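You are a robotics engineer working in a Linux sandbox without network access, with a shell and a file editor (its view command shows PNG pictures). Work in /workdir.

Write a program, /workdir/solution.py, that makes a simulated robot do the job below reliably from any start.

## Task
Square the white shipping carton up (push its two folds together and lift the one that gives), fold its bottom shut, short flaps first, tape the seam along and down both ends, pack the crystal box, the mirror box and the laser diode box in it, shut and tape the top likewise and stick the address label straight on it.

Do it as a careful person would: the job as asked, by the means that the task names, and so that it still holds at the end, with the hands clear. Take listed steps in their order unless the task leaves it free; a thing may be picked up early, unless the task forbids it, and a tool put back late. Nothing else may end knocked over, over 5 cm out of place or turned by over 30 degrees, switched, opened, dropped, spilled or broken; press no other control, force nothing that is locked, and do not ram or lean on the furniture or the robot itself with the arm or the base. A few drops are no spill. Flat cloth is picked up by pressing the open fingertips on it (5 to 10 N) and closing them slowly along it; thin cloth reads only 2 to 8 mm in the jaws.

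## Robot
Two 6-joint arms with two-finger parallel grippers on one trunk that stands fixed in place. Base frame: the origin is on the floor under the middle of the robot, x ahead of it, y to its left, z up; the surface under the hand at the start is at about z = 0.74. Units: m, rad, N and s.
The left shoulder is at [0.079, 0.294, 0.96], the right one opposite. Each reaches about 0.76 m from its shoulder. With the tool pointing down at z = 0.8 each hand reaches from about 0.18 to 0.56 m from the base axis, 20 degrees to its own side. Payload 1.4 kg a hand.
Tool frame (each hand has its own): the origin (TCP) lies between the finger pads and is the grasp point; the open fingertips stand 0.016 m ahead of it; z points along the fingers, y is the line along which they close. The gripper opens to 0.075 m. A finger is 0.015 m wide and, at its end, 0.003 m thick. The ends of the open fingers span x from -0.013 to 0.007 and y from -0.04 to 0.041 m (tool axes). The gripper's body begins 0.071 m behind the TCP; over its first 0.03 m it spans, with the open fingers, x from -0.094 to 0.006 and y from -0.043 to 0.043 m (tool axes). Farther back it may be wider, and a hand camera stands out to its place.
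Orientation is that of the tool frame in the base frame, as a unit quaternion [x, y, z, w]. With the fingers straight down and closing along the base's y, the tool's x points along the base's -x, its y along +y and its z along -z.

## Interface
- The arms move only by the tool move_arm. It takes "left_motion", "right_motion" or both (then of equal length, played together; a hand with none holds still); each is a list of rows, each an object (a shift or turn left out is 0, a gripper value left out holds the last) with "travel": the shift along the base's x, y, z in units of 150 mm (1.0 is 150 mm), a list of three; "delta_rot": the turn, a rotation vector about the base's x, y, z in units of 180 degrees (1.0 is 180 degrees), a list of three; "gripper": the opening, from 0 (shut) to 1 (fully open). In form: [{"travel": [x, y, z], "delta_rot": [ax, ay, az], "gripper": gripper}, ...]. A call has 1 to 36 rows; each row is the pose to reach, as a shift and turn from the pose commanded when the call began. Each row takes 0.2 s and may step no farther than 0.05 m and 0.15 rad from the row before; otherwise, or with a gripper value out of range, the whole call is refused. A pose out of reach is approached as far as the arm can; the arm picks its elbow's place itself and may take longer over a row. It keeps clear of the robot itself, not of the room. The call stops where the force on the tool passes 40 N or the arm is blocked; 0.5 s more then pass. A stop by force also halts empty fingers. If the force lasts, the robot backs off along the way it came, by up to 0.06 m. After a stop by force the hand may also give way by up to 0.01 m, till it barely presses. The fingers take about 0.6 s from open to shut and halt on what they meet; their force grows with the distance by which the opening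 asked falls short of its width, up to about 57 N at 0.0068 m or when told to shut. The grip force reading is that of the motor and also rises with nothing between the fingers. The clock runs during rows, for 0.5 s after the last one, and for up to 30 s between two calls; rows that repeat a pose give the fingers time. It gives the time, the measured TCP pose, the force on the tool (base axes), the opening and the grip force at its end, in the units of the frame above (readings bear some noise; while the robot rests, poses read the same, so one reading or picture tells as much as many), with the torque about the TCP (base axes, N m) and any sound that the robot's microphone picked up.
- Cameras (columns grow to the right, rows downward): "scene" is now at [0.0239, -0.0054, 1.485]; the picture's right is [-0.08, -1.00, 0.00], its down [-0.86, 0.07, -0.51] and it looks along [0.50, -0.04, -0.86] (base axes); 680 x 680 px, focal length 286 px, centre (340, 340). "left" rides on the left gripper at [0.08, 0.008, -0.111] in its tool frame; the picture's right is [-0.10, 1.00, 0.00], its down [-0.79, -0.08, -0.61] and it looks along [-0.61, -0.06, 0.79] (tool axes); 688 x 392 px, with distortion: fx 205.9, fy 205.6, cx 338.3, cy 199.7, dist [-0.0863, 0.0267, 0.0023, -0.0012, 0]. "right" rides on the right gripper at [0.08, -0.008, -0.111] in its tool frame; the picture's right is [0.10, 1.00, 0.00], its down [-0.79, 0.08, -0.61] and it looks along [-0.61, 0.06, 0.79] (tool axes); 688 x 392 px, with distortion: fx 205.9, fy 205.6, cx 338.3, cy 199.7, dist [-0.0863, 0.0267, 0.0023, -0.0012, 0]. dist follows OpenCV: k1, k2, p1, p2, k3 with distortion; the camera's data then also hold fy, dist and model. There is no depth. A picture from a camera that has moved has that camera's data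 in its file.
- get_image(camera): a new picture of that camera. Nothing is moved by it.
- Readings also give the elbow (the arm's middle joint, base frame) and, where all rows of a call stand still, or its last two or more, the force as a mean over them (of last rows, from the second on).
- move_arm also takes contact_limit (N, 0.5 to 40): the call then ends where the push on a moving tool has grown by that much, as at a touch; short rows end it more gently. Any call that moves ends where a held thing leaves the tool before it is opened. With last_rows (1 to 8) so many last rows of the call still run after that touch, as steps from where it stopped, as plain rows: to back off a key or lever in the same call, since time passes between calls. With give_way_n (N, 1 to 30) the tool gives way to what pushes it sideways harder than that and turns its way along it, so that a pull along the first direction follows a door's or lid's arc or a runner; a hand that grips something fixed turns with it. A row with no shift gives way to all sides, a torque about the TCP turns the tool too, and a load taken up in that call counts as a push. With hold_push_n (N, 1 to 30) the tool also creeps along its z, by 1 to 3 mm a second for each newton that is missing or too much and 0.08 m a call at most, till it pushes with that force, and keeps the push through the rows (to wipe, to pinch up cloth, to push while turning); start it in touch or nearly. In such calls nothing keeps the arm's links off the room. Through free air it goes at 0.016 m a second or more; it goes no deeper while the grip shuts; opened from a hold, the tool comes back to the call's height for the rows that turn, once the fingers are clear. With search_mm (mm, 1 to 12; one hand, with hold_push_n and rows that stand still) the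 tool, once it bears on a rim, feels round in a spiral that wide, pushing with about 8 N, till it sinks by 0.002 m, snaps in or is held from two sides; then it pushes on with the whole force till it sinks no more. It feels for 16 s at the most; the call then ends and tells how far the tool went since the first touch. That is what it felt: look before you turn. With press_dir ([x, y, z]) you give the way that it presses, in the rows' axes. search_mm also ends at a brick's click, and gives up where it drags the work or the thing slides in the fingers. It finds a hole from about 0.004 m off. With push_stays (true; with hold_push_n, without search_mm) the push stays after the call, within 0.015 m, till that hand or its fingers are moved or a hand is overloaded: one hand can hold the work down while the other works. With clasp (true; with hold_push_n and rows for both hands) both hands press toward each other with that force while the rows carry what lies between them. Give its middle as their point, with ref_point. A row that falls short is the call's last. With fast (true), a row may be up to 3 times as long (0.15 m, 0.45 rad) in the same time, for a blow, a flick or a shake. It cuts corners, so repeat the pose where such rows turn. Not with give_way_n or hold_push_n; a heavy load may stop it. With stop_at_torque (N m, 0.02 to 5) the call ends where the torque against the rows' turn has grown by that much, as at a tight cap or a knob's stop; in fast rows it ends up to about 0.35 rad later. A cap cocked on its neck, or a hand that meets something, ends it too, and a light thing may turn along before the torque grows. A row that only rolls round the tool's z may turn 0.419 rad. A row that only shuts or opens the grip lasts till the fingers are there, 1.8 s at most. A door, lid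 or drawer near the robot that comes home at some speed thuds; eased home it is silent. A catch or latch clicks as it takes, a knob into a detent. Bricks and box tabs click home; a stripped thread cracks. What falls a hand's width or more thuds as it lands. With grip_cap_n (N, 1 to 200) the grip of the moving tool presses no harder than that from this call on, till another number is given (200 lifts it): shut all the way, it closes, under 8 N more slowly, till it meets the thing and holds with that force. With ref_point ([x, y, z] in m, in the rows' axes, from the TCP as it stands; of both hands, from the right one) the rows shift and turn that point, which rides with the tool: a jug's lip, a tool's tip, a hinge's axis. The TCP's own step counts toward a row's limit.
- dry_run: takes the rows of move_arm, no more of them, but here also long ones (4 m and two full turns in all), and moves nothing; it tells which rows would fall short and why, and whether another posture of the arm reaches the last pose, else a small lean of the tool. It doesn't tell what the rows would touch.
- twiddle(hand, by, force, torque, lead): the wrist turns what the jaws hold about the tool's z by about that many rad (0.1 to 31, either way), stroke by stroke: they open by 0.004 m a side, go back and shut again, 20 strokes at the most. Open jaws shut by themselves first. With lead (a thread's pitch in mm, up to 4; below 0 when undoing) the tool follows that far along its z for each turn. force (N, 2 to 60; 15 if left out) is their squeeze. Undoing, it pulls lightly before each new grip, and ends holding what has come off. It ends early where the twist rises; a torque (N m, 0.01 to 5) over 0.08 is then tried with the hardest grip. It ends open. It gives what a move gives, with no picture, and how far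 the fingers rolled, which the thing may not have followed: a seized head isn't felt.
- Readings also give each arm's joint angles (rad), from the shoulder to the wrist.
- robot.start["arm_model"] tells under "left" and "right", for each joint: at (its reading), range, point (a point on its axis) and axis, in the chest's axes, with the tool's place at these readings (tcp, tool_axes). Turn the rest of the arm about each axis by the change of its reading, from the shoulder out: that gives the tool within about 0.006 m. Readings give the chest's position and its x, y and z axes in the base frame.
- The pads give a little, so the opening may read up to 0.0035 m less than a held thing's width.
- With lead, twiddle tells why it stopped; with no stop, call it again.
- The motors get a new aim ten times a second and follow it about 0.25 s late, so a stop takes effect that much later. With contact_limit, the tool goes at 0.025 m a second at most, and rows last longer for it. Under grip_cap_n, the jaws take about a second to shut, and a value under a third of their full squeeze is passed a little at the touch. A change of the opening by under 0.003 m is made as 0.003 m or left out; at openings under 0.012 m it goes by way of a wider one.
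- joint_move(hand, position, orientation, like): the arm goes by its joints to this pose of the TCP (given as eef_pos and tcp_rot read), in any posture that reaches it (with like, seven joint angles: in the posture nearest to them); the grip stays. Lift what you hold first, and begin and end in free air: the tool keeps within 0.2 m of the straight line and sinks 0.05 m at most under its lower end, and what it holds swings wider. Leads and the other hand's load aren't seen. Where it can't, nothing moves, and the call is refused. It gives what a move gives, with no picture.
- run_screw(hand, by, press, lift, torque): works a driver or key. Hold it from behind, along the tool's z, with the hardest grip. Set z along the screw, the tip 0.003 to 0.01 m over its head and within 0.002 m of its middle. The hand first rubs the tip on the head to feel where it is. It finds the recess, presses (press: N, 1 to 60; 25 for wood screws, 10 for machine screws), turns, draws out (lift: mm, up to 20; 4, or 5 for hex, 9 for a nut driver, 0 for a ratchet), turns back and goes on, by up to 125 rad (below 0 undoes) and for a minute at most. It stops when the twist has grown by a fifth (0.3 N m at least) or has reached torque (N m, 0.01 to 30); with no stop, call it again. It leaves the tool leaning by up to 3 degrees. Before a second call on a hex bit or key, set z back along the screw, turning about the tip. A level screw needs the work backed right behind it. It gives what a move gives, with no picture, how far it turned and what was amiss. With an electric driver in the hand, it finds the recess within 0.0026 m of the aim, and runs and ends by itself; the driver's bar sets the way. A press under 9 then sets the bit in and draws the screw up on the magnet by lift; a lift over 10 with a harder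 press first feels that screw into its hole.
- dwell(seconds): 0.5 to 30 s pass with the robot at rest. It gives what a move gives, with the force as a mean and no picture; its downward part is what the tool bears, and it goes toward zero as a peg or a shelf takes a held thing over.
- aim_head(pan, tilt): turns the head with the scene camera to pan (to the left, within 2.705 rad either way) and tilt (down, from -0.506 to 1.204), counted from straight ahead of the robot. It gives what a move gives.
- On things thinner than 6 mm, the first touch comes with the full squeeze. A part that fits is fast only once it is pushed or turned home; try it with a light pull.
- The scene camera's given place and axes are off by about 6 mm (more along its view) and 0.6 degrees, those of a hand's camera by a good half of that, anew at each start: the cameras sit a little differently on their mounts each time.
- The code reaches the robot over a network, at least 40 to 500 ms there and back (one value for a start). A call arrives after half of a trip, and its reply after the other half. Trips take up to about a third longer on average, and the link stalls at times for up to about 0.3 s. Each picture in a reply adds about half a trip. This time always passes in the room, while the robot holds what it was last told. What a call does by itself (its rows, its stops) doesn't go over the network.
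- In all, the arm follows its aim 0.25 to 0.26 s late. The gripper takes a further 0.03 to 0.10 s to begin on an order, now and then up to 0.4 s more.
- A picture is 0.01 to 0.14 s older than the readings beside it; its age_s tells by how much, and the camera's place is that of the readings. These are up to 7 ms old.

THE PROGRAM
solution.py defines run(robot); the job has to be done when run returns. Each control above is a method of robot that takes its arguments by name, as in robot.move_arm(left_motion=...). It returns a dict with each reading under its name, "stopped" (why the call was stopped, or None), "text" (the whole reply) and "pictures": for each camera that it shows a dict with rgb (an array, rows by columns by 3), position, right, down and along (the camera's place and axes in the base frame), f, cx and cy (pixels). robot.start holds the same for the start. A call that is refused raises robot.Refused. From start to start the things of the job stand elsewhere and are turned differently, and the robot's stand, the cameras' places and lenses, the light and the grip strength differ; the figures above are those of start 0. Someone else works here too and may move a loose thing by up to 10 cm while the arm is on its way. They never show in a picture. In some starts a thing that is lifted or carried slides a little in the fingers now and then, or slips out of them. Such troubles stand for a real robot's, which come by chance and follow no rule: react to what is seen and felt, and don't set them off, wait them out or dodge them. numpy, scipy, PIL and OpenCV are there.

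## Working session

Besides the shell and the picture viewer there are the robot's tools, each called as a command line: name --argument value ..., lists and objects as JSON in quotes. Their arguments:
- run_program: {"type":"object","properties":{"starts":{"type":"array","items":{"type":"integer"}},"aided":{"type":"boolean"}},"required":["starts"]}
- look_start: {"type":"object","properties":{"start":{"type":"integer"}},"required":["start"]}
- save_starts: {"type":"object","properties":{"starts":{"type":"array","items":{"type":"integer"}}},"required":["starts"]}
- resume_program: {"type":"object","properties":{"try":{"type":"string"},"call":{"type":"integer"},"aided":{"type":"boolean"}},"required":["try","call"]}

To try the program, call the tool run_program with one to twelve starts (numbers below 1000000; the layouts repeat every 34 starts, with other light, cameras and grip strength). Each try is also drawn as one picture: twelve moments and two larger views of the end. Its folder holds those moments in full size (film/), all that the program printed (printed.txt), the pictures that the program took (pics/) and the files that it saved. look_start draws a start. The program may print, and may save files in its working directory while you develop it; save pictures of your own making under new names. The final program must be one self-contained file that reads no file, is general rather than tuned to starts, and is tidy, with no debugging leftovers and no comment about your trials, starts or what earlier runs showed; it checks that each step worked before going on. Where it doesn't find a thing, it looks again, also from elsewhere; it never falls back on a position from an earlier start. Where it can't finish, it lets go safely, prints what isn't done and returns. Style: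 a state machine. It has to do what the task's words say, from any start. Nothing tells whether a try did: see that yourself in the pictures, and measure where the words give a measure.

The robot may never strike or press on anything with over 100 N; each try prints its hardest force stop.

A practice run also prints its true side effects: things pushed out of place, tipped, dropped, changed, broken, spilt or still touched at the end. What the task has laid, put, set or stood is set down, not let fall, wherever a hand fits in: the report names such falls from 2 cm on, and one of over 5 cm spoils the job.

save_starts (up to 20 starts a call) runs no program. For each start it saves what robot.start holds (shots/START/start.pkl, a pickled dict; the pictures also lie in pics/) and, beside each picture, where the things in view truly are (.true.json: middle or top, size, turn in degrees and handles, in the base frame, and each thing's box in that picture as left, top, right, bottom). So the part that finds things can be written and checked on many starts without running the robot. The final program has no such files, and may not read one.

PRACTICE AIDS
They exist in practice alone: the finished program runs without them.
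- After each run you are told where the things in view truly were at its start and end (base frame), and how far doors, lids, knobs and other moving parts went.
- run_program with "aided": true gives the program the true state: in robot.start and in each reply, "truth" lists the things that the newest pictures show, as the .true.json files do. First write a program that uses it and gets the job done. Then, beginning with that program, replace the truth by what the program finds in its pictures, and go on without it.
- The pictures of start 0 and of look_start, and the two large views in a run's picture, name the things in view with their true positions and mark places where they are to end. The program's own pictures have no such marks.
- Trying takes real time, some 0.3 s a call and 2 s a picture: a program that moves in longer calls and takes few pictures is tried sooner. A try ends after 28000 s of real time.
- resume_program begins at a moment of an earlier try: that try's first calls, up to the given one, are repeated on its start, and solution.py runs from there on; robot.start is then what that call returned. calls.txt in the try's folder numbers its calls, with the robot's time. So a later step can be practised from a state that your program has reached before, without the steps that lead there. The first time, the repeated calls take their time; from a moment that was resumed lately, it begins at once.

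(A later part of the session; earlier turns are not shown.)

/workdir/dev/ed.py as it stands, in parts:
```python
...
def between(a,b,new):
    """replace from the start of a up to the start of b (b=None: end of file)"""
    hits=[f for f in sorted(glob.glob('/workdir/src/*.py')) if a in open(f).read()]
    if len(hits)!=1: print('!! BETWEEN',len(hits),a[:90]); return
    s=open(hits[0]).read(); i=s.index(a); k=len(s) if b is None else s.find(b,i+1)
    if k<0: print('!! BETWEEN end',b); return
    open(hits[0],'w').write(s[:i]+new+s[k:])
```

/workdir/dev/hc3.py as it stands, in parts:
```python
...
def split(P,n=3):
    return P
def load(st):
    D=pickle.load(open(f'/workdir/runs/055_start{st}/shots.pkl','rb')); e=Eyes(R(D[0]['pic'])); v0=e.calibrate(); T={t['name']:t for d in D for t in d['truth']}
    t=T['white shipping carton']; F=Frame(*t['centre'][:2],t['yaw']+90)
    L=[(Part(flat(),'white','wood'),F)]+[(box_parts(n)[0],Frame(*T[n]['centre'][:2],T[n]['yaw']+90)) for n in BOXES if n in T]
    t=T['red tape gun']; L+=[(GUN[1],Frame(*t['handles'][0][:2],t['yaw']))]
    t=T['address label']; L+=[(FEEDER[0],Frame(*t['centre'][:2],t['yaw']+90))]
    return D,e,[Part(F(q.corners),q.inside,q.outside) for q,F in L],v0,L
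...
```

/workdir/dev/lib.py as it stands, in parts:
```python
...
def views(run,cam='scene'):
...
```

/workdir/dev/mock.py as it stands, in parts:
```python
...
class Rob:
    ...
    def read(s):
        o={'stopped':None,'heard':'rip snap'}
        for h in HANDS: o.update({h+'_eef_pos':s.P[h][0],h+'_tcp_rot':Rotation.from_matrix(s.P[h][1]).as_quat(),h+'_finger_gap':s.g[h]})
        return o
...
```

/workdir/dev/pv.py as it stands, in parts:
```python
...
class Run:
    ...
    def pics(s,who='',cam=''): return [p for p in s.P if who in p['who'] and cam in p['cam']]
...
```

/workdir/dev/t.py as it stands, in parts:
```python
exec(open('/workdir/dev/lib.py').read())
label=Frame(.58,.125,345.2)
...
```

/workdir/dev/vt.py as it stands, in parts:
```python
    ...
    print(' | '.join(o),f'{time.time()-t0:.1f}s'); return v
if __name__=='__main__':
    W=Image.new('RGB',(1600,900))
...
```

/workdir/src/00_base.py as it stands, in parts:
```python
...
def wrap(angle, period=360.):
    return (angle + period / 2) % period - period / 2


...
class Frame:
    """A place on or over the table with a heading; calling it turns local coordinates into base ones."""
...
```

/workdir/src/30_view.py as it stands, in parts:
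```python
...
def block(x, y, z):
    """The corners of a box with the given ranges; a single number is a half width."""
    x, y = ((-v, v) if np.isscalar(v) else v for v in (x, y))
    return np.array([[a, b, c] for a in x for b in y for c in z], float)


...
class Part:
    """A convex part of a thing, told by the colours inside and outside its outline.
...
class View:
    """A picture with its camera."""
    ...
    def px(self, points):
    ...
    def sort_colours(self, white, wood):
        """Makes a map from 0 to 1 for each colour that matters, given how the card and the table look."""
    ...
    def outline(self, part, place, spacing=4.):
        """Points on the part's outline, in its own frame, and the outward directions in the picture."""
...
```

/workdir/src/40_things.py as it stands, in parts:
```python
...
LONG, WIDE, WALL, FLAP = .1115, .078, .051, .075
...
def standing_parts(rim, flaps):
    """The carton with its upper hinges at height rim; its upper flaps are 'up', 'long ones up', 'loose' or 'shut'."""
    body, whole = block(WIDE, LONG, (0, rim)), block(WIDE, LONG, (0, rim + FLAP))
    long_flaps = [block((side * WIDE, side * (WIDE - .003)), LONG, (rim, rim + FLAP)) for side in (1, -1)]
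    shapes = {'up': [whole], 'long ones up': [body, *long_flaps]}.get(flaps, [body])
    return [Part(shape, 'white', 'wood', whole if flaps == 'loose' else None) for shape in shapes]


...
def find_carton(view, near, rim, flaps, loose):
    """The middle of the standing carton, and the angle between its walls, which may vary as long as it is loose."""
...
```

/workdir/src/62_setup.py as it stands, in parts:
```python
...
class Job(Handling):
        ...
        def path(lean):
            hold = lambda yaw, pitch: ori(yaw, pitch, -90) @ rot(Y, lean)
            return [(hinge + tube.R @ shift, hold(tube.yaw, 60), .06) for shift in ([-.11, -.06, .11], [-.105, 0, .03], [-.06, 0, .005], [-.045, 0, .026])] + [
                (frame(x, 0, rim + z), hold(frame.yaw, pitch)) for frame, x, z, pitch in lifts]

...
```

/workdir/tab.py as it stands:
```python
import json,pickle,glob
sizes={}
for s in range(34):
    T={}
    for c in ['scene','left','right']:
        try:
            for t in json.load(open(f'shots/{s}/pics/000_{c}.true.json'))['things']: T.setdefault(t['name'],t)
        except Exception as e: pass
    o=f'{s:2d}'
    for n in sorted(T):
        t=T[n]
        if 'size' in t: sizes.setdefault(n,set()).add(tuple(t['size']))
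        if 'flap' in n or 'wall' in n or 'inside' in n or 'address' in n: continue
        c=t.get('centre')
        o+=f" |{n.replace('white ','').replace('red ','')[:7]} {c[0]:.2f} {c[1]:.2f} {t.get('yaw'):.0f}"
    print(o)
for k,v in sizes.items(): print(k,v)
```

```bash
cd /workdir; cat dev/lg.sh dev/sum.sh dev/ff.sh dev/build.py; dev/lg.sh '093_start7' 'square_up' 14 | cut -c1-220; python3 tab.py | head -40
```

```text
#!/bin/bash
# lg.sh run from-state [nlines] [nth]   (consecutive lines of one caller are cut to the last; ALL=1 keeps them)
f=$(ls -d /workdir/runs/$1 | tail -1)/log.txt
n=$(grep -n "^== $2" $f | sed -n "${4:-1}p" | cut -d: -f1)
tail -n +${n:-1} $f | grep -v " home:" | awk -v all=$ALL '{k=($2 ~ /^\[/)?$3:NR; if(NR>1&&(k!=pk||all))print pl; pk=k; pl=$0} END{print pl}' | head -${3:-40} | sed -E 's/ +/ /g; s/, /,/g; s/([[,(-])0\./\1./g; s/ \[[0-9]+\] [a-z_]+:/ :/; s/<[a-z_]+:[0-9]+//; s/ a[0-4] / /g; s/ m[2-9][0-9]//g; s/ t0 / /' | cut -c1-170
#!/bin/bash
# sum.sh RUNPREFIX : one line of states per start
for d in /workdir/runs/$1*; do echo "## $(basename $d): $(grep '^==\|^!!' $d/log.txt | sed -E 's/^== ([a-z_]+) .*/\1/; s/^!! [a-z_]+ (Failed)?/!!/' | sed -E 's/check_/c_/; s/fold_short_flaps/short/; s/fold_long_flaps/long/; s/turn_carton/turn/' | cut -c1-70 | uniq -c | awk '{c=$1; $1=""; printf "%s%s", $0, (c>1?"x"c:"")}' | sed 's/survey make_room turn_gun slide_flatx2 square_up/START/; s/tape c_tape turnx3 tape c_tape/TAPED/g; s/tip_over c_tipped stand_up c_standing/TIPPED/; s/pack c_packing pack c_packing pack c_packing/PACKED/; s/return_gunx2 stick_label c_label/FINISHED/')"; grep -h "taped\|askew" $d/log.txt | awk '{printf "%s %.2f %.2f; ", $1,$2,$3} END{print ""}'; done
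#!/bin/bash
# ff.sh run [nlines]: the state headers, and the log lines before the first failure
f=$(ls -d /workdir/runs/$1 | tail -1)/log.txt
n=$(grep -n "^!!" $f | sed -n "${3:-1}p" | cut -d: -f1); n=${n:-$(wc -l < $f)}
head -$n $f | grep -v " home:" | awk -v all=$ALL '{k=($2 ~ /^\[/)?$3:NR; if(NR>1&&(k!=pk||all))print pl; pk=k; pl=$0} END{print pl}' | tail -${2:-20} | sed -E 's/ +/ /g; s/, /,/g; s/([[,(-])0\./\1./g; s/ \[[0-9]+\] [a-z_]+:/ :/; s/<[a-z_]+:[0-9]+//; s/ a[0-4] / /g; s/ m[2-9][0-9]//g; s/ t0 / /' | cut -c1-170
"""build.py [final] [stop=state,end,strips] [keep] [resume=RUN:state[:nth]]"""
import sys,glob,re,pickle,base64,py_compile
src=''.join(open(f).read() for f in sorted(glob.glob('/workdir/src/*.py'))); A=dict((a.split('=')+[''])[:2] for a in sys.argv[1:])
if 'final' not in A:
    states=sorted(set(re.findall(r'(?:return|else|state =) self\.(\w+)(?![\w(\[.])',src))&set(re.findall(r'def (\w+)\(self\):',src))|{'survey'}); res=None
    stop=(A['stop'].split(',')+['bottom',0][len(A['stop'].split(','))-1:]) if 'stop' in A else None
    if stop: stop[2]=int(stop[2])
    if 'resume' in A:
        r=A['resume'].split(':'); d=glob.glob(f'/workdir/runs/{r[0]}')[0]; M=[m for m in pickle.load(open(d+'/memo.pkl','rb')) if m['state']==r[1]]; m=M[int(r[2]) if len(r)>2 else 0]; m['state']=A.get('as',m['state'])
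        res=base64.b64encode(pickle.dumps(m)).decode(); print('resume',r[0],'call',m['call'])
    src+=f'\nSTATES={states}\nSTOP={stop}\nKEEP={"keep" in A}\nRESUME={res!r}\n'+open('/workdir/dev/harness.py').read()
open('/workdir/solution.py','w').write(src); py_compile.compile('/workdir/solution.py',doraise=True)
== square_up bottom call 62 t 105 | C[.411,-.086,.742] y-89 rz0.744 w2
 ? find_flat (.412,-.160,1.1) T(.411,-.086,1.0)
 64 :1127 l e[-2,2,-1] F[0,-1,0] g0 r e[-1,0,1] F[0,0,0] g75 | C[.411,-.086,.742] y-89 rz0.744 w2
 65 :1128 l e[1,3,2] F[0,-1,-1] g0 r e[2,0,3] F[0,0,-2] g75 | C[.411,-.086,.742] y-89 rz0.744 w2
 66 :1129 l e[0,1,2] F[0,-1,-1] g0 r e[4,-16,3] F[0,3,-1] g75 | C[.411,-.086,.742] y-89 rz0.744 w2
 69 :1131 l e[3,-33,26] a10 F[0,0,0] g0 r e[-11,49,1] a13 F[0,-1,2] g75 | C[.409,-.074,.742] y-90 rz0.744 w2
 70 :1133 l e[2,-5,5] F[0,1,-1] g0 r e[-2,0,-3] F[0,0,1] g75 | C[.409,-.074,.742] y-90 rz0.744 w2
 71 :1137 l e[2,-5,4] F[0,1,0] g0 r e[0,-1,-2] F[0,0,1] g75 m18 | C[.409,-.074,.742] y-90 rz0.744 w2
 72 :1138 r e[1,-2,0] F[0,0,0] g75 | C[.409,-.073,.742] y-90 rz0.744 w2
 73 :1145 r e[-10,-13,-23] a6 F[0,0,1] g75 | C[.409,-.073,.742] y-90 rz0.744 w2
 74 :1140 l e[-2,0,-4] F[0,1,1] g0 | C[.409,-.073,.742] y-90 rz0.744 w2
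 75 :1150 r e[-8,0,-19] F[0,0,0] g75 | C[.409,-.073,.742] y-90 rz0.744 w2
 77 :1152 r e[1,0,-2] F[0,0,1] g75 | C[.409,-.073,.742] y-90 rz0.744 w2
 78 :1153 r e[2,0,-2] F[0,0,1] g75 | C[.409,-.073,.742] y-90 rz0.744 w2
 0 |crystal 0.47 0.18 37 |label f 0.61 0.14 -89 |laser d 0.33 0.14 22 |mirror  0.45 0.09 26 |shippin 0.44 -0.12 -103
 1 |crystal 0.32 0.25 158 |label f 0.61 0.10 -108 |laser d 0.31 0.02 83 |mirror  0.47 0.15 129 |tape gu 0.47 -0.45 19 |shippin 0.48 -0.11 -76
 2 |crystal 0.49 0.11 2 |label f 0.59 -0.12 -139 |laser d 0.35 -0.09 -66 |leaflet 0.45 -0.64 -136 |mirror  0.48 -0.05 -175
 3 |crystal 0.42 0.20 -83 |laser d 0.47 0.29 -76 |mirror  0.51 0.11 -53
 4 |crystal 0.37 0.12 -167 |label f 0.55 0.13 -103 |laser d 0.46 0.25 -8 |mirror  0.28 -0.00 -119
 5 |crystal 0.31 0.12 116 |label f 0.53 0.17 -90 |laser d 0.38 0.33 46 |mirror  0.42 0.13 -150 |shippin 0.41 -0.04 -90
 6 |crystal 0.38 0.24 105 |label f 0.60 0.16 -103 |laser d 0.31 0.13 -134 |mirror  0.39 0.12 -168 |shippin 0.49 -0.07 -97
 7 |crystal 0.40 0.22 116 |label f 0.63 0.11 -88 |laser d 0.51 0.28 -29 |mirror  0.42 0.33 -42 |tape gu 0.48 -0.47 33 |shippin 0.38 -0.10 -75
 8 |crystal 0.42 0.29 -51 |label f 0.58 0.12 -83 |laser d 0.36 0.19 -13 |mirror  0.34 0.07 -61 |shippin 0.45 -0.09 -88
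 9 |crystal 0.35 0.26 -124 |label f 0.47 0.23 -89 |laser d 0.26 0.19 9 |leaflet 0.70 -0.01 -98 |mirror  0.54 0.34 -179 |shippin 0.32 0.01 -84
10 |crystal 0.46 0.28 -68 |label f 0.61 0.18 -65 |laser d 0.36 0.20 -74 |mirror  0.45 0.17 85 |shippin 0.45 -0.04 -84
11 |crystal 0.37 0.24 -42 |label f 0.68 0.13 -120 |laser d 0.40 0.08 -15 |mirror  0.53 0.13 144 |tape gu 0.50 -0.46 24 |shippin 0.45 -0.10 -61
12 |crystal 0.44 0.26 11 |label f 0.60 0.15 -72 |laser d 0.44 0.13 172 |mirror  0.35 0.08 -89 |tape gu 0.47 -0.48 24
13 |crystal 0.40 0.21 -114 |label f 0.62 0.12 -111 |laser d 0.34 0.06 -13 |mirror  0.48 0.13 23
14 |crystal 0.29 0.22 78 |label f 0.56 0.15 -97 |laser d 0.23 0.04 -24 |mirror  0.38 0.07 -153 |tape gu 0.42 -0.45 5 |shippin 0.35 -0.10 -78
15 |crystal 0.38 0.18 -33 |label f 0.44 0.32 -95 |laser d 0.23 0.19 171 |mirror  0.25 0.40 21 |tape gu 0.34 -0.36 -10 |shippin 0.31 -0.03 -68
16 |crystal 0.36 -0.05 149 |label f 0.62 0.17 -90 |laser d 0.44 0.24 61 |mirror  0.46 0.10 -125
17 |crystal 0.45 0.23 172 |label f 0.65 0.21 -103 |laser d 0.37 0.33 4 |mirror  0.36 0.20 110 |shippin 0.45 0.01 -61
18 |crystal 0.50 0.32 172 |label f 0.53 0.16 -91 |laser d 0.35 0.20 -171 |mirror  0.41 0.10 162 |shippin 0.45 -0.11 16
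19 |crystal 0.38 0.08 -38 |label f 0.65 0.10 -90 |laser d 0.48 0.21 -70 |mirror  0.51 0.04 -86 |tape gu 0.54 -0.45 17
20 |crystal 0.32 0.21 171 |label f 0.60 0.12 -105 |laser d 0.46 0.20 42 |mirror  0.37 0.12 -10 |shippin 0.41 -0.11 -88
21 |crystal 0.46 0.38 -109 |label f 0.47 0.21 -92 |laser d 0.24 0.26 -59 |leaflet 0.68 -0.01 -92 |mirror  0.35 0.24 -78 |shippin 0.34 -0.02 -62
22 |crystal 0.34 0.06 5 |label f 0.57 0.24 -89 |laser d 0.40 0.18 -122 |mirror  0.47 0.06 162
23 |crystal 0.35 0.32 160 |label f 0.56 0.26 -91 |laser d 0.28 0.20 -55 |leaflet 0.68 -0.06 -87 |mirror  0.44 0.24 -12 |shippin 0.40 -0.00 -113
24 |crystal 0.34 0.31 72 |label f 0.52 0.17 -76 |laser d 0.23 0.18 152 |mirror  0.39 0.20 -175 |shippin 0.32 0.00 -69
25 |crystal 0.40 0.15 -160 |label f 0.71 0.10 -83 |laser d 0.50 0.27 18 |mirror  0.55 0.17 -31
26 |crystal 0.47 0.25 133 |label f 0.61 0.08 -111 |laser d 0.33 0.06 -135 |mirror  0.31 0.16 -72 |tape gu 0.51 -0.51 -13 |shippin 0.43 -0.15 -80
27 |crystal 0.45 0.30 -175 |label f 0.61 0.12 -94 |laser d 0.40 0.11 3 |mirror  0.32 0.20 174
28 |crystal 0.42 0.22 -127 |label f 0.70 0.12 -98 |laser d 0.42 0.09 -60 |mirror  0.56 0.13 83
29 |crystal 0.40 0.27 -15 |label f 0.63 0.08 -97 |laser d 0.39 0.07 -96 |mirror  0.52 0.24 -128 |tape gu 0.46 -0.41 -9 |shippin 0.39 -0.16 -10
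30 |crystal 0.41 0.22 -165 |label f 0.63 0.09 -103 |laser d 0.43 0.10 -30 |mirror  0.33 0.18 -108 |tape gu 0.45 -0.48 4 |shippin 0.46 -0.09 -83
31 |crystal 0.36 0.35 121 |label f 0.45 0.21 -77 |laser d 0.27 0.23 53 |mirror  0.58 0.30 22 |tape gu 0.39 -0.36 5 |shippin 0.37 -0.02 -74
32 |crystal 0.41 0.09 -82 |label f 0.59 0.13 -126 |laser d 0.32 0.11 7 |mirror  0.45 0.20 65
33 |crystal 0.47 -0.04 -64 |laser d 0.55 0.16 34 |leaflet 0.54 -0.51 -135 |mirror  0.41 0.02 141 |tape gu 0.17 -0.48 -16
address label {(0.076, 0.114, 0.0)}
crystal box {(0.04, 0.085, 0.035)}
label feeder {(0.12, 0.118, 0.075)}
laser diode box {(0.045, 0.065, 0.03)}
mirror box {(0.05, 0.05, 0.035)}
white shipping carton {(0.22, 0.101, 0.004)}
```

```bash
cd /workdir; cat dev/lib.py; ls runs | tail -12; python3 - <<'E'
import pickle
P=pickle.load(open('runs/093_start0/pics.pkl','rb'))
for i,p in enumerate(P):
    if 'find_carton' in p['who'] or 'search' in p['who']: print(i,p['who'],end='; ')
import pprint
p=[p for p in P if 'find_carton' in p['who']][2]
for k,v in p['truth'].items():
    if 'carton' in k: print(k,{a:b for a,b in v.items() if a not in('name','box')})
E
```

```text
import glob,sys,pickle
exec(''.join(open(f).read() for f in sorted(glob.glob('/workdir/src/[0-5]*.py'))))
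log=lambda *a:None
def views(run,cam='scene'):
    d=sorted(glob.glob(f'/workdir/runs/{run}'))[-1]; M=pickle.load(open(d+'/memo.pkl','rb'))[-1]; E=M['eyes']
    for i,p in enumerate(pickle.load(open(d+'/pics.pkl','rb'))):
        if p['cam']!=cam or p['who'].startswith('survey') or '<survey' in p['who']: continue
        P,R=camera_pose(p['pic'],E['mount'][cam])
        if cam!='scene':
            rd=np.array(p['read'][cam+'_eef_pos']),Rotation.from_quat(p['read'][cam+'_tcp_rot']).as_matrix(); e=M['arms']['error'][cam]
            a,b=tool_pose(cam,joints(cam,*rd)+e[:6]); p['tool']=(a+e[6:],b); P,R=carry(P,R,rd,p['tool'])
        yield i,View(p['pic'],P,R).sort_colours(E['white'],E['wood']),p
091_start1
091_start11
091_start4
091_start7
091_start9
092_start0
093_start0
093_start11
093_start18
093_start4
093_start7
093_start9
1 search:802<survey:978; 2 search:802<survey:979; 3 search:802<survey:980; 4 search:802<find_box:992; 5 search:802<find_box:992; 6 search:802<find_box:992; 17 search:802<survey:987; 19 search:802<find_box:992; 21 search:802<find_box:992; 23 search:802<turn_gun:1053; 24 search:802<take_gun:1032; 26 search:802<lay_gun:1049; 27 search:802<slide_flat:1064; 28 search:802<slide_flat:1064; 29 search:802<square_up:1117; 31 search:802<find_tube:1087; 32 search:802<find_tube:1087; 34 search:802<find_carton:1092; 35 search:802<find_carton:1092; 36 search:802<find_carton:1092; 37 search:802<find_carton:1092; 38 search:806<find_carton:1092; 39 search:806<find_carton:1092; 40 search:802<find_carton:1092; 41 search:802<take_gun:1032; 43 search:802<find_carton:1092; 48 search:802<find_carton:1092; 51 search:802<find_carton:1092; 52 search:802<find_carton:1092; 53 search:802<find_carton:1092; 54 search:802<find_carton:1092; 55 search:802<take_gun:1032; 57 search:802<find_carton:1092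; 62 search:802<find_carton:1092; 65 search:802<find_carton:1092; 67 search:802<find_tube:1087; 69 search:802<find_carton:1092; 70 search:802<find_carton:1092; 71 search:802<find_box:992; 73 search:802<find_carton:1092; 76 search:802<find_carton:1092; 77 search:802<find_box:992; 79 search:802<find_carton:1092; 82 search:802<find_carton:1092; 83 search:802<find_box:992; 85 search:802<find_carton:1092; 88 search:802<find_carton:1092; 89 search:802<find_carton:1092; 90 search:802<find_carton:1092; 91 search:802<find_carton:1092; 92 search:802<take_gun:1032; 94 search:802<find_carton:1092; 99 search:802<find_carton:1092; 102 search:802<find_carton:1092; 103 search:802<find_carton:1092; 104 search:802<find_carton:1092; 105 search:802<find_carton:1092; 106 search:802<take_gun:1032; 108 search:802<find_carton:1092; 113 search:802<find_carton:1092; 116 search:802<return_gun:1485; 117 search:802<take_gun:1032; 119 search:802<return_gun:1485; 120 search:802<take_gun:1032; 122 search:802<lay_gun:1049; 123 search:802<return_gun:1485; 124 search:802<find_carton:1092; 125 search:802<take_label:1493; 127 search:802<find_carton:1092; 128 search:802<find_carton:1092; white shipping carton {'centre': [0.329, -0.086, 0.866], 'size': [0.22, 0.101, 0.004], 'yaw': -88.0, 'tilt': 90, 'foot_top_z': [0.816, 0.917]}
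white shipping carton inside {'top': [0.406, -0.084, 0.911], 'size': [0.208, 0.138], 'yaw': -88.0}
white shipping carton front bottom flap {'centre': [0.329, -0.086, 0.955], 'handles': [[0.327, -0.051, 0.985]], 'moves': 'turns', 'axis': [-0.03, 1.0, 0.0], 'pivot': [0.329, -0.086, 0.917], 'now': -0.7, 'shut_open': [90.0, 0.0]}
white shipping carton left bottom flap {'centre': [0.403, 0.028, 0.951], 'handles': [[0.427, 0.029, 0.981]], 'moves': 'turns', 'axis': [1.0, 0.03, 0.0], 'pivot': [0.403, 0.027, 0.913], 'now': -0.5, 'shut_open': [90.0, 0.0]}
white shipping carton back bottom flap {'centre': [0.482, -0.082, 0.955], 'handles': [[0.483, -0.118, 0.985]], 'moves': 'turns', 'axis': [0.03, -1.0, 0.0], 'pivot': [0.483, -0.082, 0.917], 'now': 1.0, 'shut_open': [90.0, 0.0]}
white shipping carton left wall {'centre': [0.403, 0.027, 0.866], 'moves': 'turns', 'axis': [0.0, 0.0, 1.0], 'pivot': [0.478, 0.028, 0.866], 'now': 89.8, 'shut_open': [90.0, 0.0]}
white shipping carton back wall {'centre': [0.483, -0.082, 0.866], 'moves': 'turns', 'axis': [0.0, 0.0, 1.0], 'pivot': [0.484, -0.192, 0.866], 'now': 90.2, 'shut_open': [90.0, 0.0]}
white shipping carton left top flap {'centre': [0.403, 0.027, 0.782], 'handles': [[0.403, 0.026, 0.752]], 'moves': 'turns', 'axis': [-1.0, -0.03, 0.0], 'pivot': [0.403, 0.027, 0.82], 'now': 1.3, 'shut_open': [90.0, 0.0]}
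white shipping carton front top flap {'centre': [0.33, -0.086, 0.778], 'handles': [[0.33, -0.086, 0.748]], 'moves': 'turns', 'axis': [0.03, -1.0, 0.0], 'pivot': [0.329, -0.086, 0.816], 'now': 0.7, 'shut_open': [90.0, 0.0]}
white shipping carton back top flap {'centre': [0.483, -0.082, 0.778], 'handles': [[0.483, -0.082, 0.748]], 'moves': 'turns', 'axis': [-0.03, 1.0, 0.0], 'pivot': [0.483, -0.082, 0.816], 'now': 0.2, 'shut_open': [90.0, 0.0]}
white shipping carton right wall {'centre': [0.41, -0.196, 0.866], 'moves': 'turns', 'axis': [0.0, 0.0, 1.0], 'pivot': [0.334, -0.196, 0.866], 'now': 89.8, 'shut_open': [90.0, 0.0]}
white shipping carton right bottom flap {'centre': [0.409, -0.196, 0.951], 'handles': [[0.385, -0.197, 0.981]], 'moves': 'turns', 'axis': [-1.0, -0.03, 0.0], 'pivot': [0.409, -0.196, 0.913], 'now': -0.0, 'shut_open': [90.0, 0.0]}
white shipping carton right top flap {'centre': [0.409, -0.196, 0.782], 'handles': [[0.409, -0.196, 0.752]], 'moves': 'turns', 'axis': [1.0, 0.03, 0.0], 'pivot': [0.409, -0.196, 0.82], 'now': -0.1, 'shut_open': [90.0, 0.0]}
```

```bash
cd /workdir; cat > dev/fc.py <<'E'
exec(open('/workdir/dev/lib.py').read())
def tr(p):
    T={k.replace('white shipping carton','').strip():v for k,v in p['truth'].items()}
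    if 'inside' not in T or T['']['tilt']<45: return None
    f=np.array(T['']['centre']); b=np.array(T['back wall']['centre']); c=(f+b)/2
    if abs(f[2]-b[2])>.02: return None
    yaw=wrap(T['']['yaw']+90,180); rim=.175 if f[2]>.85 else .103
    up=lambda n:[t['now'] for k,t in T.items() if k.endswith('flap') and k.split()[0] in n and t['pivot'][2]>f[2]]
    L,S=max(up(('front','back'))),max(up(('left','right')))
    fl='up' if L<20 and S<20 else 'long ones up' if L<20 else 'loose' if min(up(('front','back')))<80 else 'shut'
    return Frame(*c[:2],yaw),rim,fl,180-T['back wall']['now']
def cases(runs):
    for r in runs:
        for i,v,p in views(r):
            if 'find_carton' in p['who']:
                t=tr(p)
                if t: yield r,i,v,t
if __name__=='__main__':
    import collections
    C=list(cases(['093_start0','093_start11','093_start9']))
    pickle.dump([(r,i,v.shot,v.p,v.R,(t[0].pose,)+t[1:]) for r,i,v,t in C],open('/tmp/fc.pkl','wb'))
    ims=[]
    for want in (('up',.175),('long ones up',.175),('up',.103),('long ones up',.103)):
      for rr in ('093_start0','093_start9' if want[1]>.15 else '093_start11'):
        r,i,v,t=[c for c in C if (c[3][2],c[3][1])==want and c[0]==rr][-1]
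        c=v.px(t[0](0,0,.1)).astype(int); S=3; o=c-[80,70]
        im=cv2.resize(v.rgb[o[1]:o[1]+140,o[0]:o[0]+160].astype(np.uint8),None,fx=S,fy=S,interpolation=cv2.INTER_CUBIC)
        for part in standing_parts(t[1],t[2]):
            pts,n=v.outline(part,t[0])
            for q in (v.px(t[0](pts))-o+.5)*S: cv2.circle(im,tuple(q.astype(int)),1,(255,0,0),-1)
        ims.append(im)
    cv2.imwrite('/tmp/a.png',np.vstack([np.hstack(ims[0::2]),np.hstack(ims[1::2])])[...,::-1])
E
python3 dev/fc.py
```

```text
(no output)
```

View /tmp/a.png

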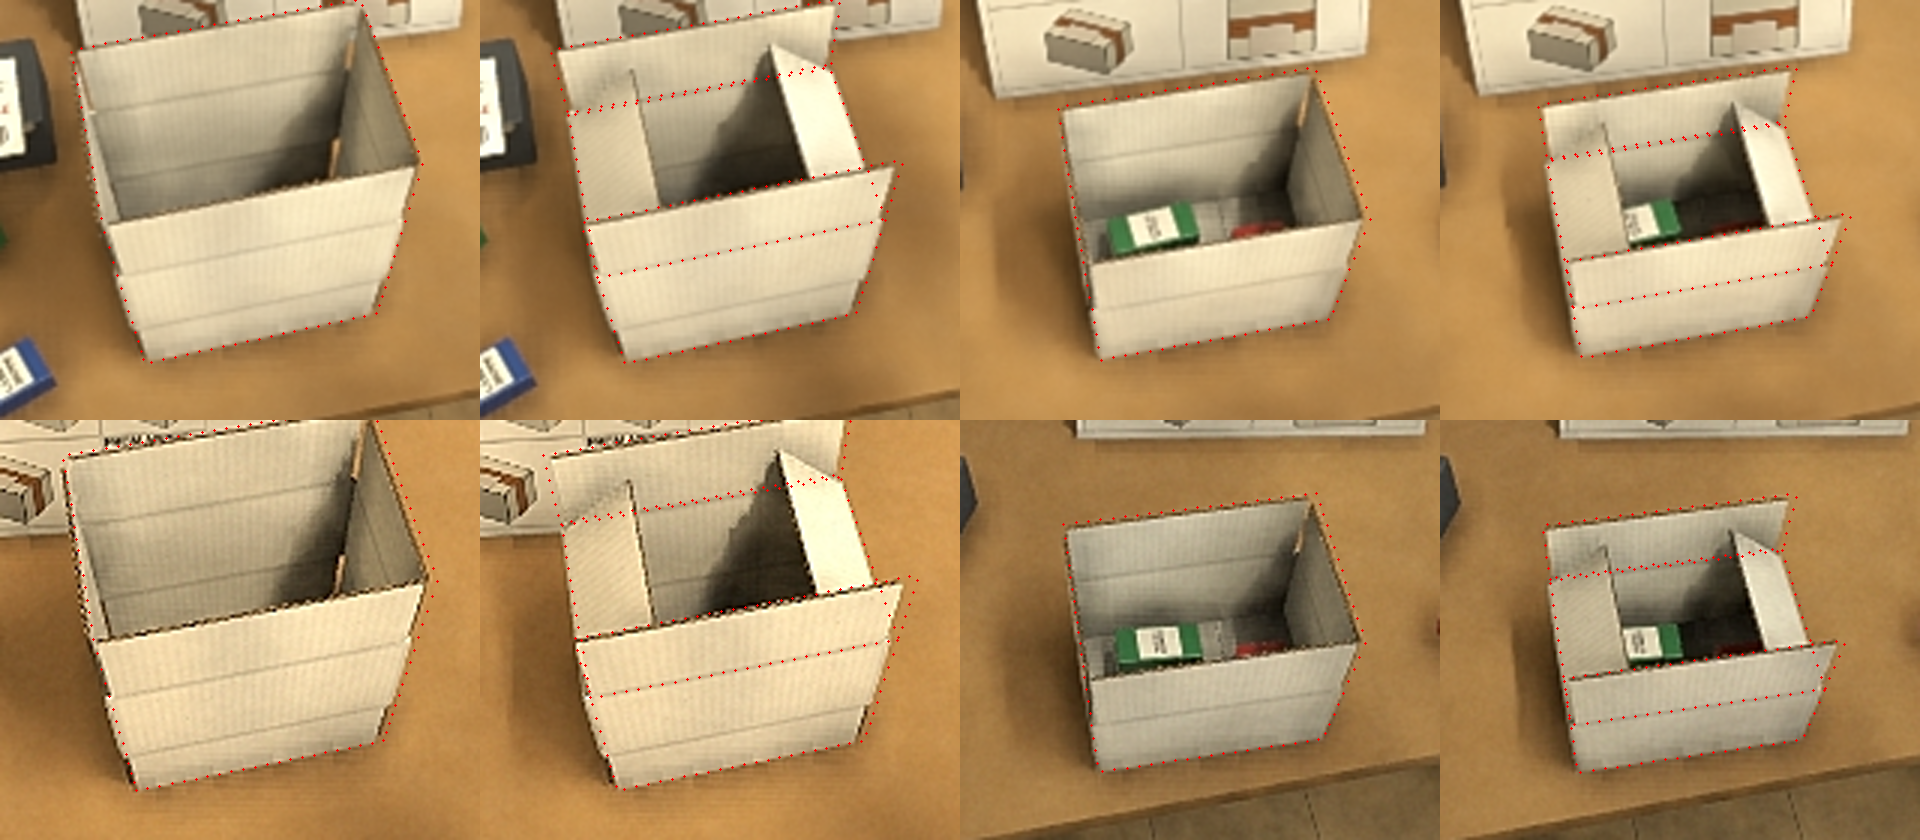

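```bash
cd /workdir; python3 - <<'E'
import sys; sys.path.insert(0,'dev')
from ed import *
between('    body, whole = block(WIDE, LONG, (0, rim)), block(WIDE, LONG, (0, rim + FLAP))','\n\n\ndef carry','''    body, whole = block(WIDE, LONG, (0, rim)), block(WIDE, LONG, (0, rim + FLAP))
    if flaps == 'up':
        return [Part(np.r_[block(WIDE, LONG - .001, (0, rim)), block(WIDE - .003, LONG - .003, (rim + FLAP - .001,))], 'white', 'wood')]
    if flaps == 'long ones up':
        long_flaps = [block((side * (WIDE - .003),) * 2, LONG - .004, (rim, rim + FLAP - .001)) for side in (1, -1)]
        return [Part(shape, 'white', 'wood', block(WIDE, LONG - .01, (.02, rim + FLAP - .015))) for shape in (body, *long_flaps)]
    return [Part(body, 'white', 'wood', whole if flaps == 'loose' else None)]''')
E
cat dev/ed.py; grep -n -A12 "^def standing_parts" src/40_things.py
cat > dev/fc2.py <<'E'
exec(open('/workdir/dev/lib.py').read())
import collections
M=pickle.load(open('/workdir/runs/093_start0/memo.pkl','rb'))
EY={r:pickle.load(open(f'/workdir/runs/{r}/memo.pkl','rb'))[-1]['eyes'] for r in ('093_start0','093_start11','093_start9')}
D=collections.defaultdict(list); _fit=fit
def fit(*a):
    o=_fit(*a); SH[0]=o[1]; return o
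SH=[0]
for r,i,shot,p,R,(pose,rim,fl,w) in pickle.load(open('/tmp/fc.pkl','rb')):
    if fl in sys.argv[1:] or len(sys.argv)==1:
        v=View(shot,p,R).sort_colours(EY[r]['white'],EY[r]['wood']); t=Frame(*pose); loose=fl=='up' and rim>.15
        o=find_carton(v,Frame(*(pose+[.02,-.03,5])),rim,fl,loose)
        e=None if o is None else np.round([*((o[0].p-t.p)[:2]*1e3),wrap(o[0].yaw-t.yaw,90),(o[1]-w)*loose],1).tolist()
        D[fl,rim].append(f'{r[9:]}/{i} {e} {SH[0]:.2f}'.replace(', ',','))
for k,v in D.items(): print(k,' | '.join(v))
E
python3 dev/fc2.py up 'long ones up'
```

```text
import glob
def sub(a,b,files='/workdir/src/*.py',all=False):
    hits=[f for f in sorted(glob.glob(files)) if a in open(f).read()]
    if not hits or (not all and (len(hits)>1 or open(hits[0]).read().count(a)>1)): print('!! SUB',len(hits),a[:90]); return
    for f in hits:
        s=open(f).read(); open(f,'w').write(s.replace(a,b))
def between(a,b,new):
    """replace from the start of a up to the start of b (b=None: end of file)"""
    hits=[f for f in sorted(glob.glob('/workdir/src/*.py')) if a in open(f).read()]
    if len(hits)!=1: print('!! BETWEEN',len(hits),a[:90]); return
    s=open(hits[0]).read(); i=s.index(a); k=len(s) if b is None else s.find(b,i+1)
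    if k<0: print('!! BETWEEN end',b); return
    open(hits[0],'w').write(s[:i]+new+s[k:])
34:def standing_parts(rim, flaps):
35-    """The carton with its upper hinges at height rim; its upper flaps are 'up', 'long ones up', 'loose' or 'shut'."""
36-    body, whole = block(WIDE, LONG, (0, rim)), block(WIDE, LONG, (0, rim + FLAP))
37-    if flaps == 'up':
38-        return [Part(np.r_[block(WIDE, LONG - .001, (0, rim)), block(WIDE - .003, LONG - .003, (rim + FLAP - .001,))], 'white', 'wood')]
39-    if flaps == 'long ones up':
40-        long_flaps = [block((side * (WIDE - .003),) * 2, LONG - .004, (rim, rim + FLAP - .001)) for side in (1, -1)]
41-        return [Part(shape, 'white', 'wood', block(WIDE, LONG - .01, (.02, rim + FLAP - .015))) for shape in (body, *long_flaps)]
42-    return [Part(body, 'white', 'wood', whole if flaps == 'loose' else None)]
43-
44-
45-def carry(p, R, old, new):
46-    """Where a pose gets to that rides with a tool from its old pose to a new one."""
('up', 0.175) 0/34 [1.3,3.1,-0.8,0.7] 0.58 | 0/35 [1.3,3.1,-0.8,0.6] 0.58 | 0/36 [0.6,3.1,-0.2,0.5] 0.57 | 11/38 [-0.1,2.3,0.7,0.5] 0.77 | 11/39 [0.1,2.2,0.7,0.3] 0.74 | 11/40 [0.0,-0.3,-0.1,-1.8] 0.72 | 9/30 [-0.1,0.4,-0.6,-1.5] 0.68 | 9/31 [-0.2,0.3,-0.5,-1.6] 0.70 | 9/32 [-0.3,1.2,-0.1,-1.5] 0.61
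('long ones up', 0.175) 0/37 [1.3,1.4,-0.7,0.0] 0.63 | 0/38 [1.2,1.4,-0.6,0.0] 0.63 | 11/41 [-0.0,1.4,0.1,-0.0] 0.81 | 9/33 [-0.3,3.2,-1.0,0.0] 0.65 | 9/34 [-0.3,3.2,-1.0,0.0] 0.67 | 9/36 [-0.3,3.3,-1.0,0.0] 0.66 | 9/38 [-0.2,3.2,-1.0,0.0] 0.64 | 9/39 [-0.4,3.2,-1.0,0.0] 0.68 | 9/41 [-0.5,3.3,-1.0,0.0] 0.71 | 9/43 [-0.5,3.2,-1.0,0.0] 0.66 | 9/44 [-0.3,3.2,-1.0,0.0] 0.65 | 9/46 [-0.5,3.2,-1.1,0.0] 0.69 | 9/48 [-0.5,3.3,-1.0,0.0] 0.68 | 9/49 [-0.5,3.2,-1.0,0.0] 0.71 | 9/51 [-0.3,3.2,-1.0,0.0] 0.67
('up', 0.103) 0/69 [-0.6,1.8,-0.1,0.0] 0.87 | 0/70 [-0.6,1.0,0.0,0.0] 0.92 | 0/73 [-0.6,1.2,0.0,0.0] 0.93 | 0/76 [-0.2,3.9,0.8,0.0] 0.82 | 0/79 [-0.2,3.8,0.8,0.0] 0.82 | 0/82 [-0.3,3.8,0.8,0.0] 0.82 | 0/85 [-0.3,3.8,0.8,0.0] 0.85 | 0/88 [0.1,3.4,0.8,0.0] 0.81 | 0/89 [0.2,0.5,-0.4,0.0] 0.78 | 11/71 [-0.7,2.2,0.6,0.0] 0.80 | 11/72 [0.4,-0.4,0.3,0.0] 0.93 | 11/75 [0.4,-0.4,0.2,0.0] 0.93 | 11/78 [-0.4,0.6,0.3,0.0] 0.80 | 11/81 [-0.4,0.6,0.2,0.0] 0.80 | 11/84 [-0.5,0.6,0.3,0.0] 0.79 | 11/87 [0.2,0.3,-0.1,0.0] 0.82 | 11/90 [-0.1,0.4,-0.1,0.0] 0.80 | 11/91 [0.6,0.8,-0.1,0.0] 0.88 | 11/92 [0.5,0.6,-0.3,0.0] 0.81 | 11/93 [0.2,0.7,0.3,0.0] 0.81 | 11/94 [0.5,0.7,0.1,0.0] 0.84 | 11/95 [0.4,0.2,0.2,0.0] 0.83 | 11/96 [0.5,0.5,0.1,0.0] 0.84 | 11/97 [0.3,0.7,0.3,0.0] 0.81
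('long ones up', 0.103) 0/90 [0.3,2.7,-0.6,0.0] 0.89 | 11/98 [-1.8,2.6,0.2,0.0] 0.90
```

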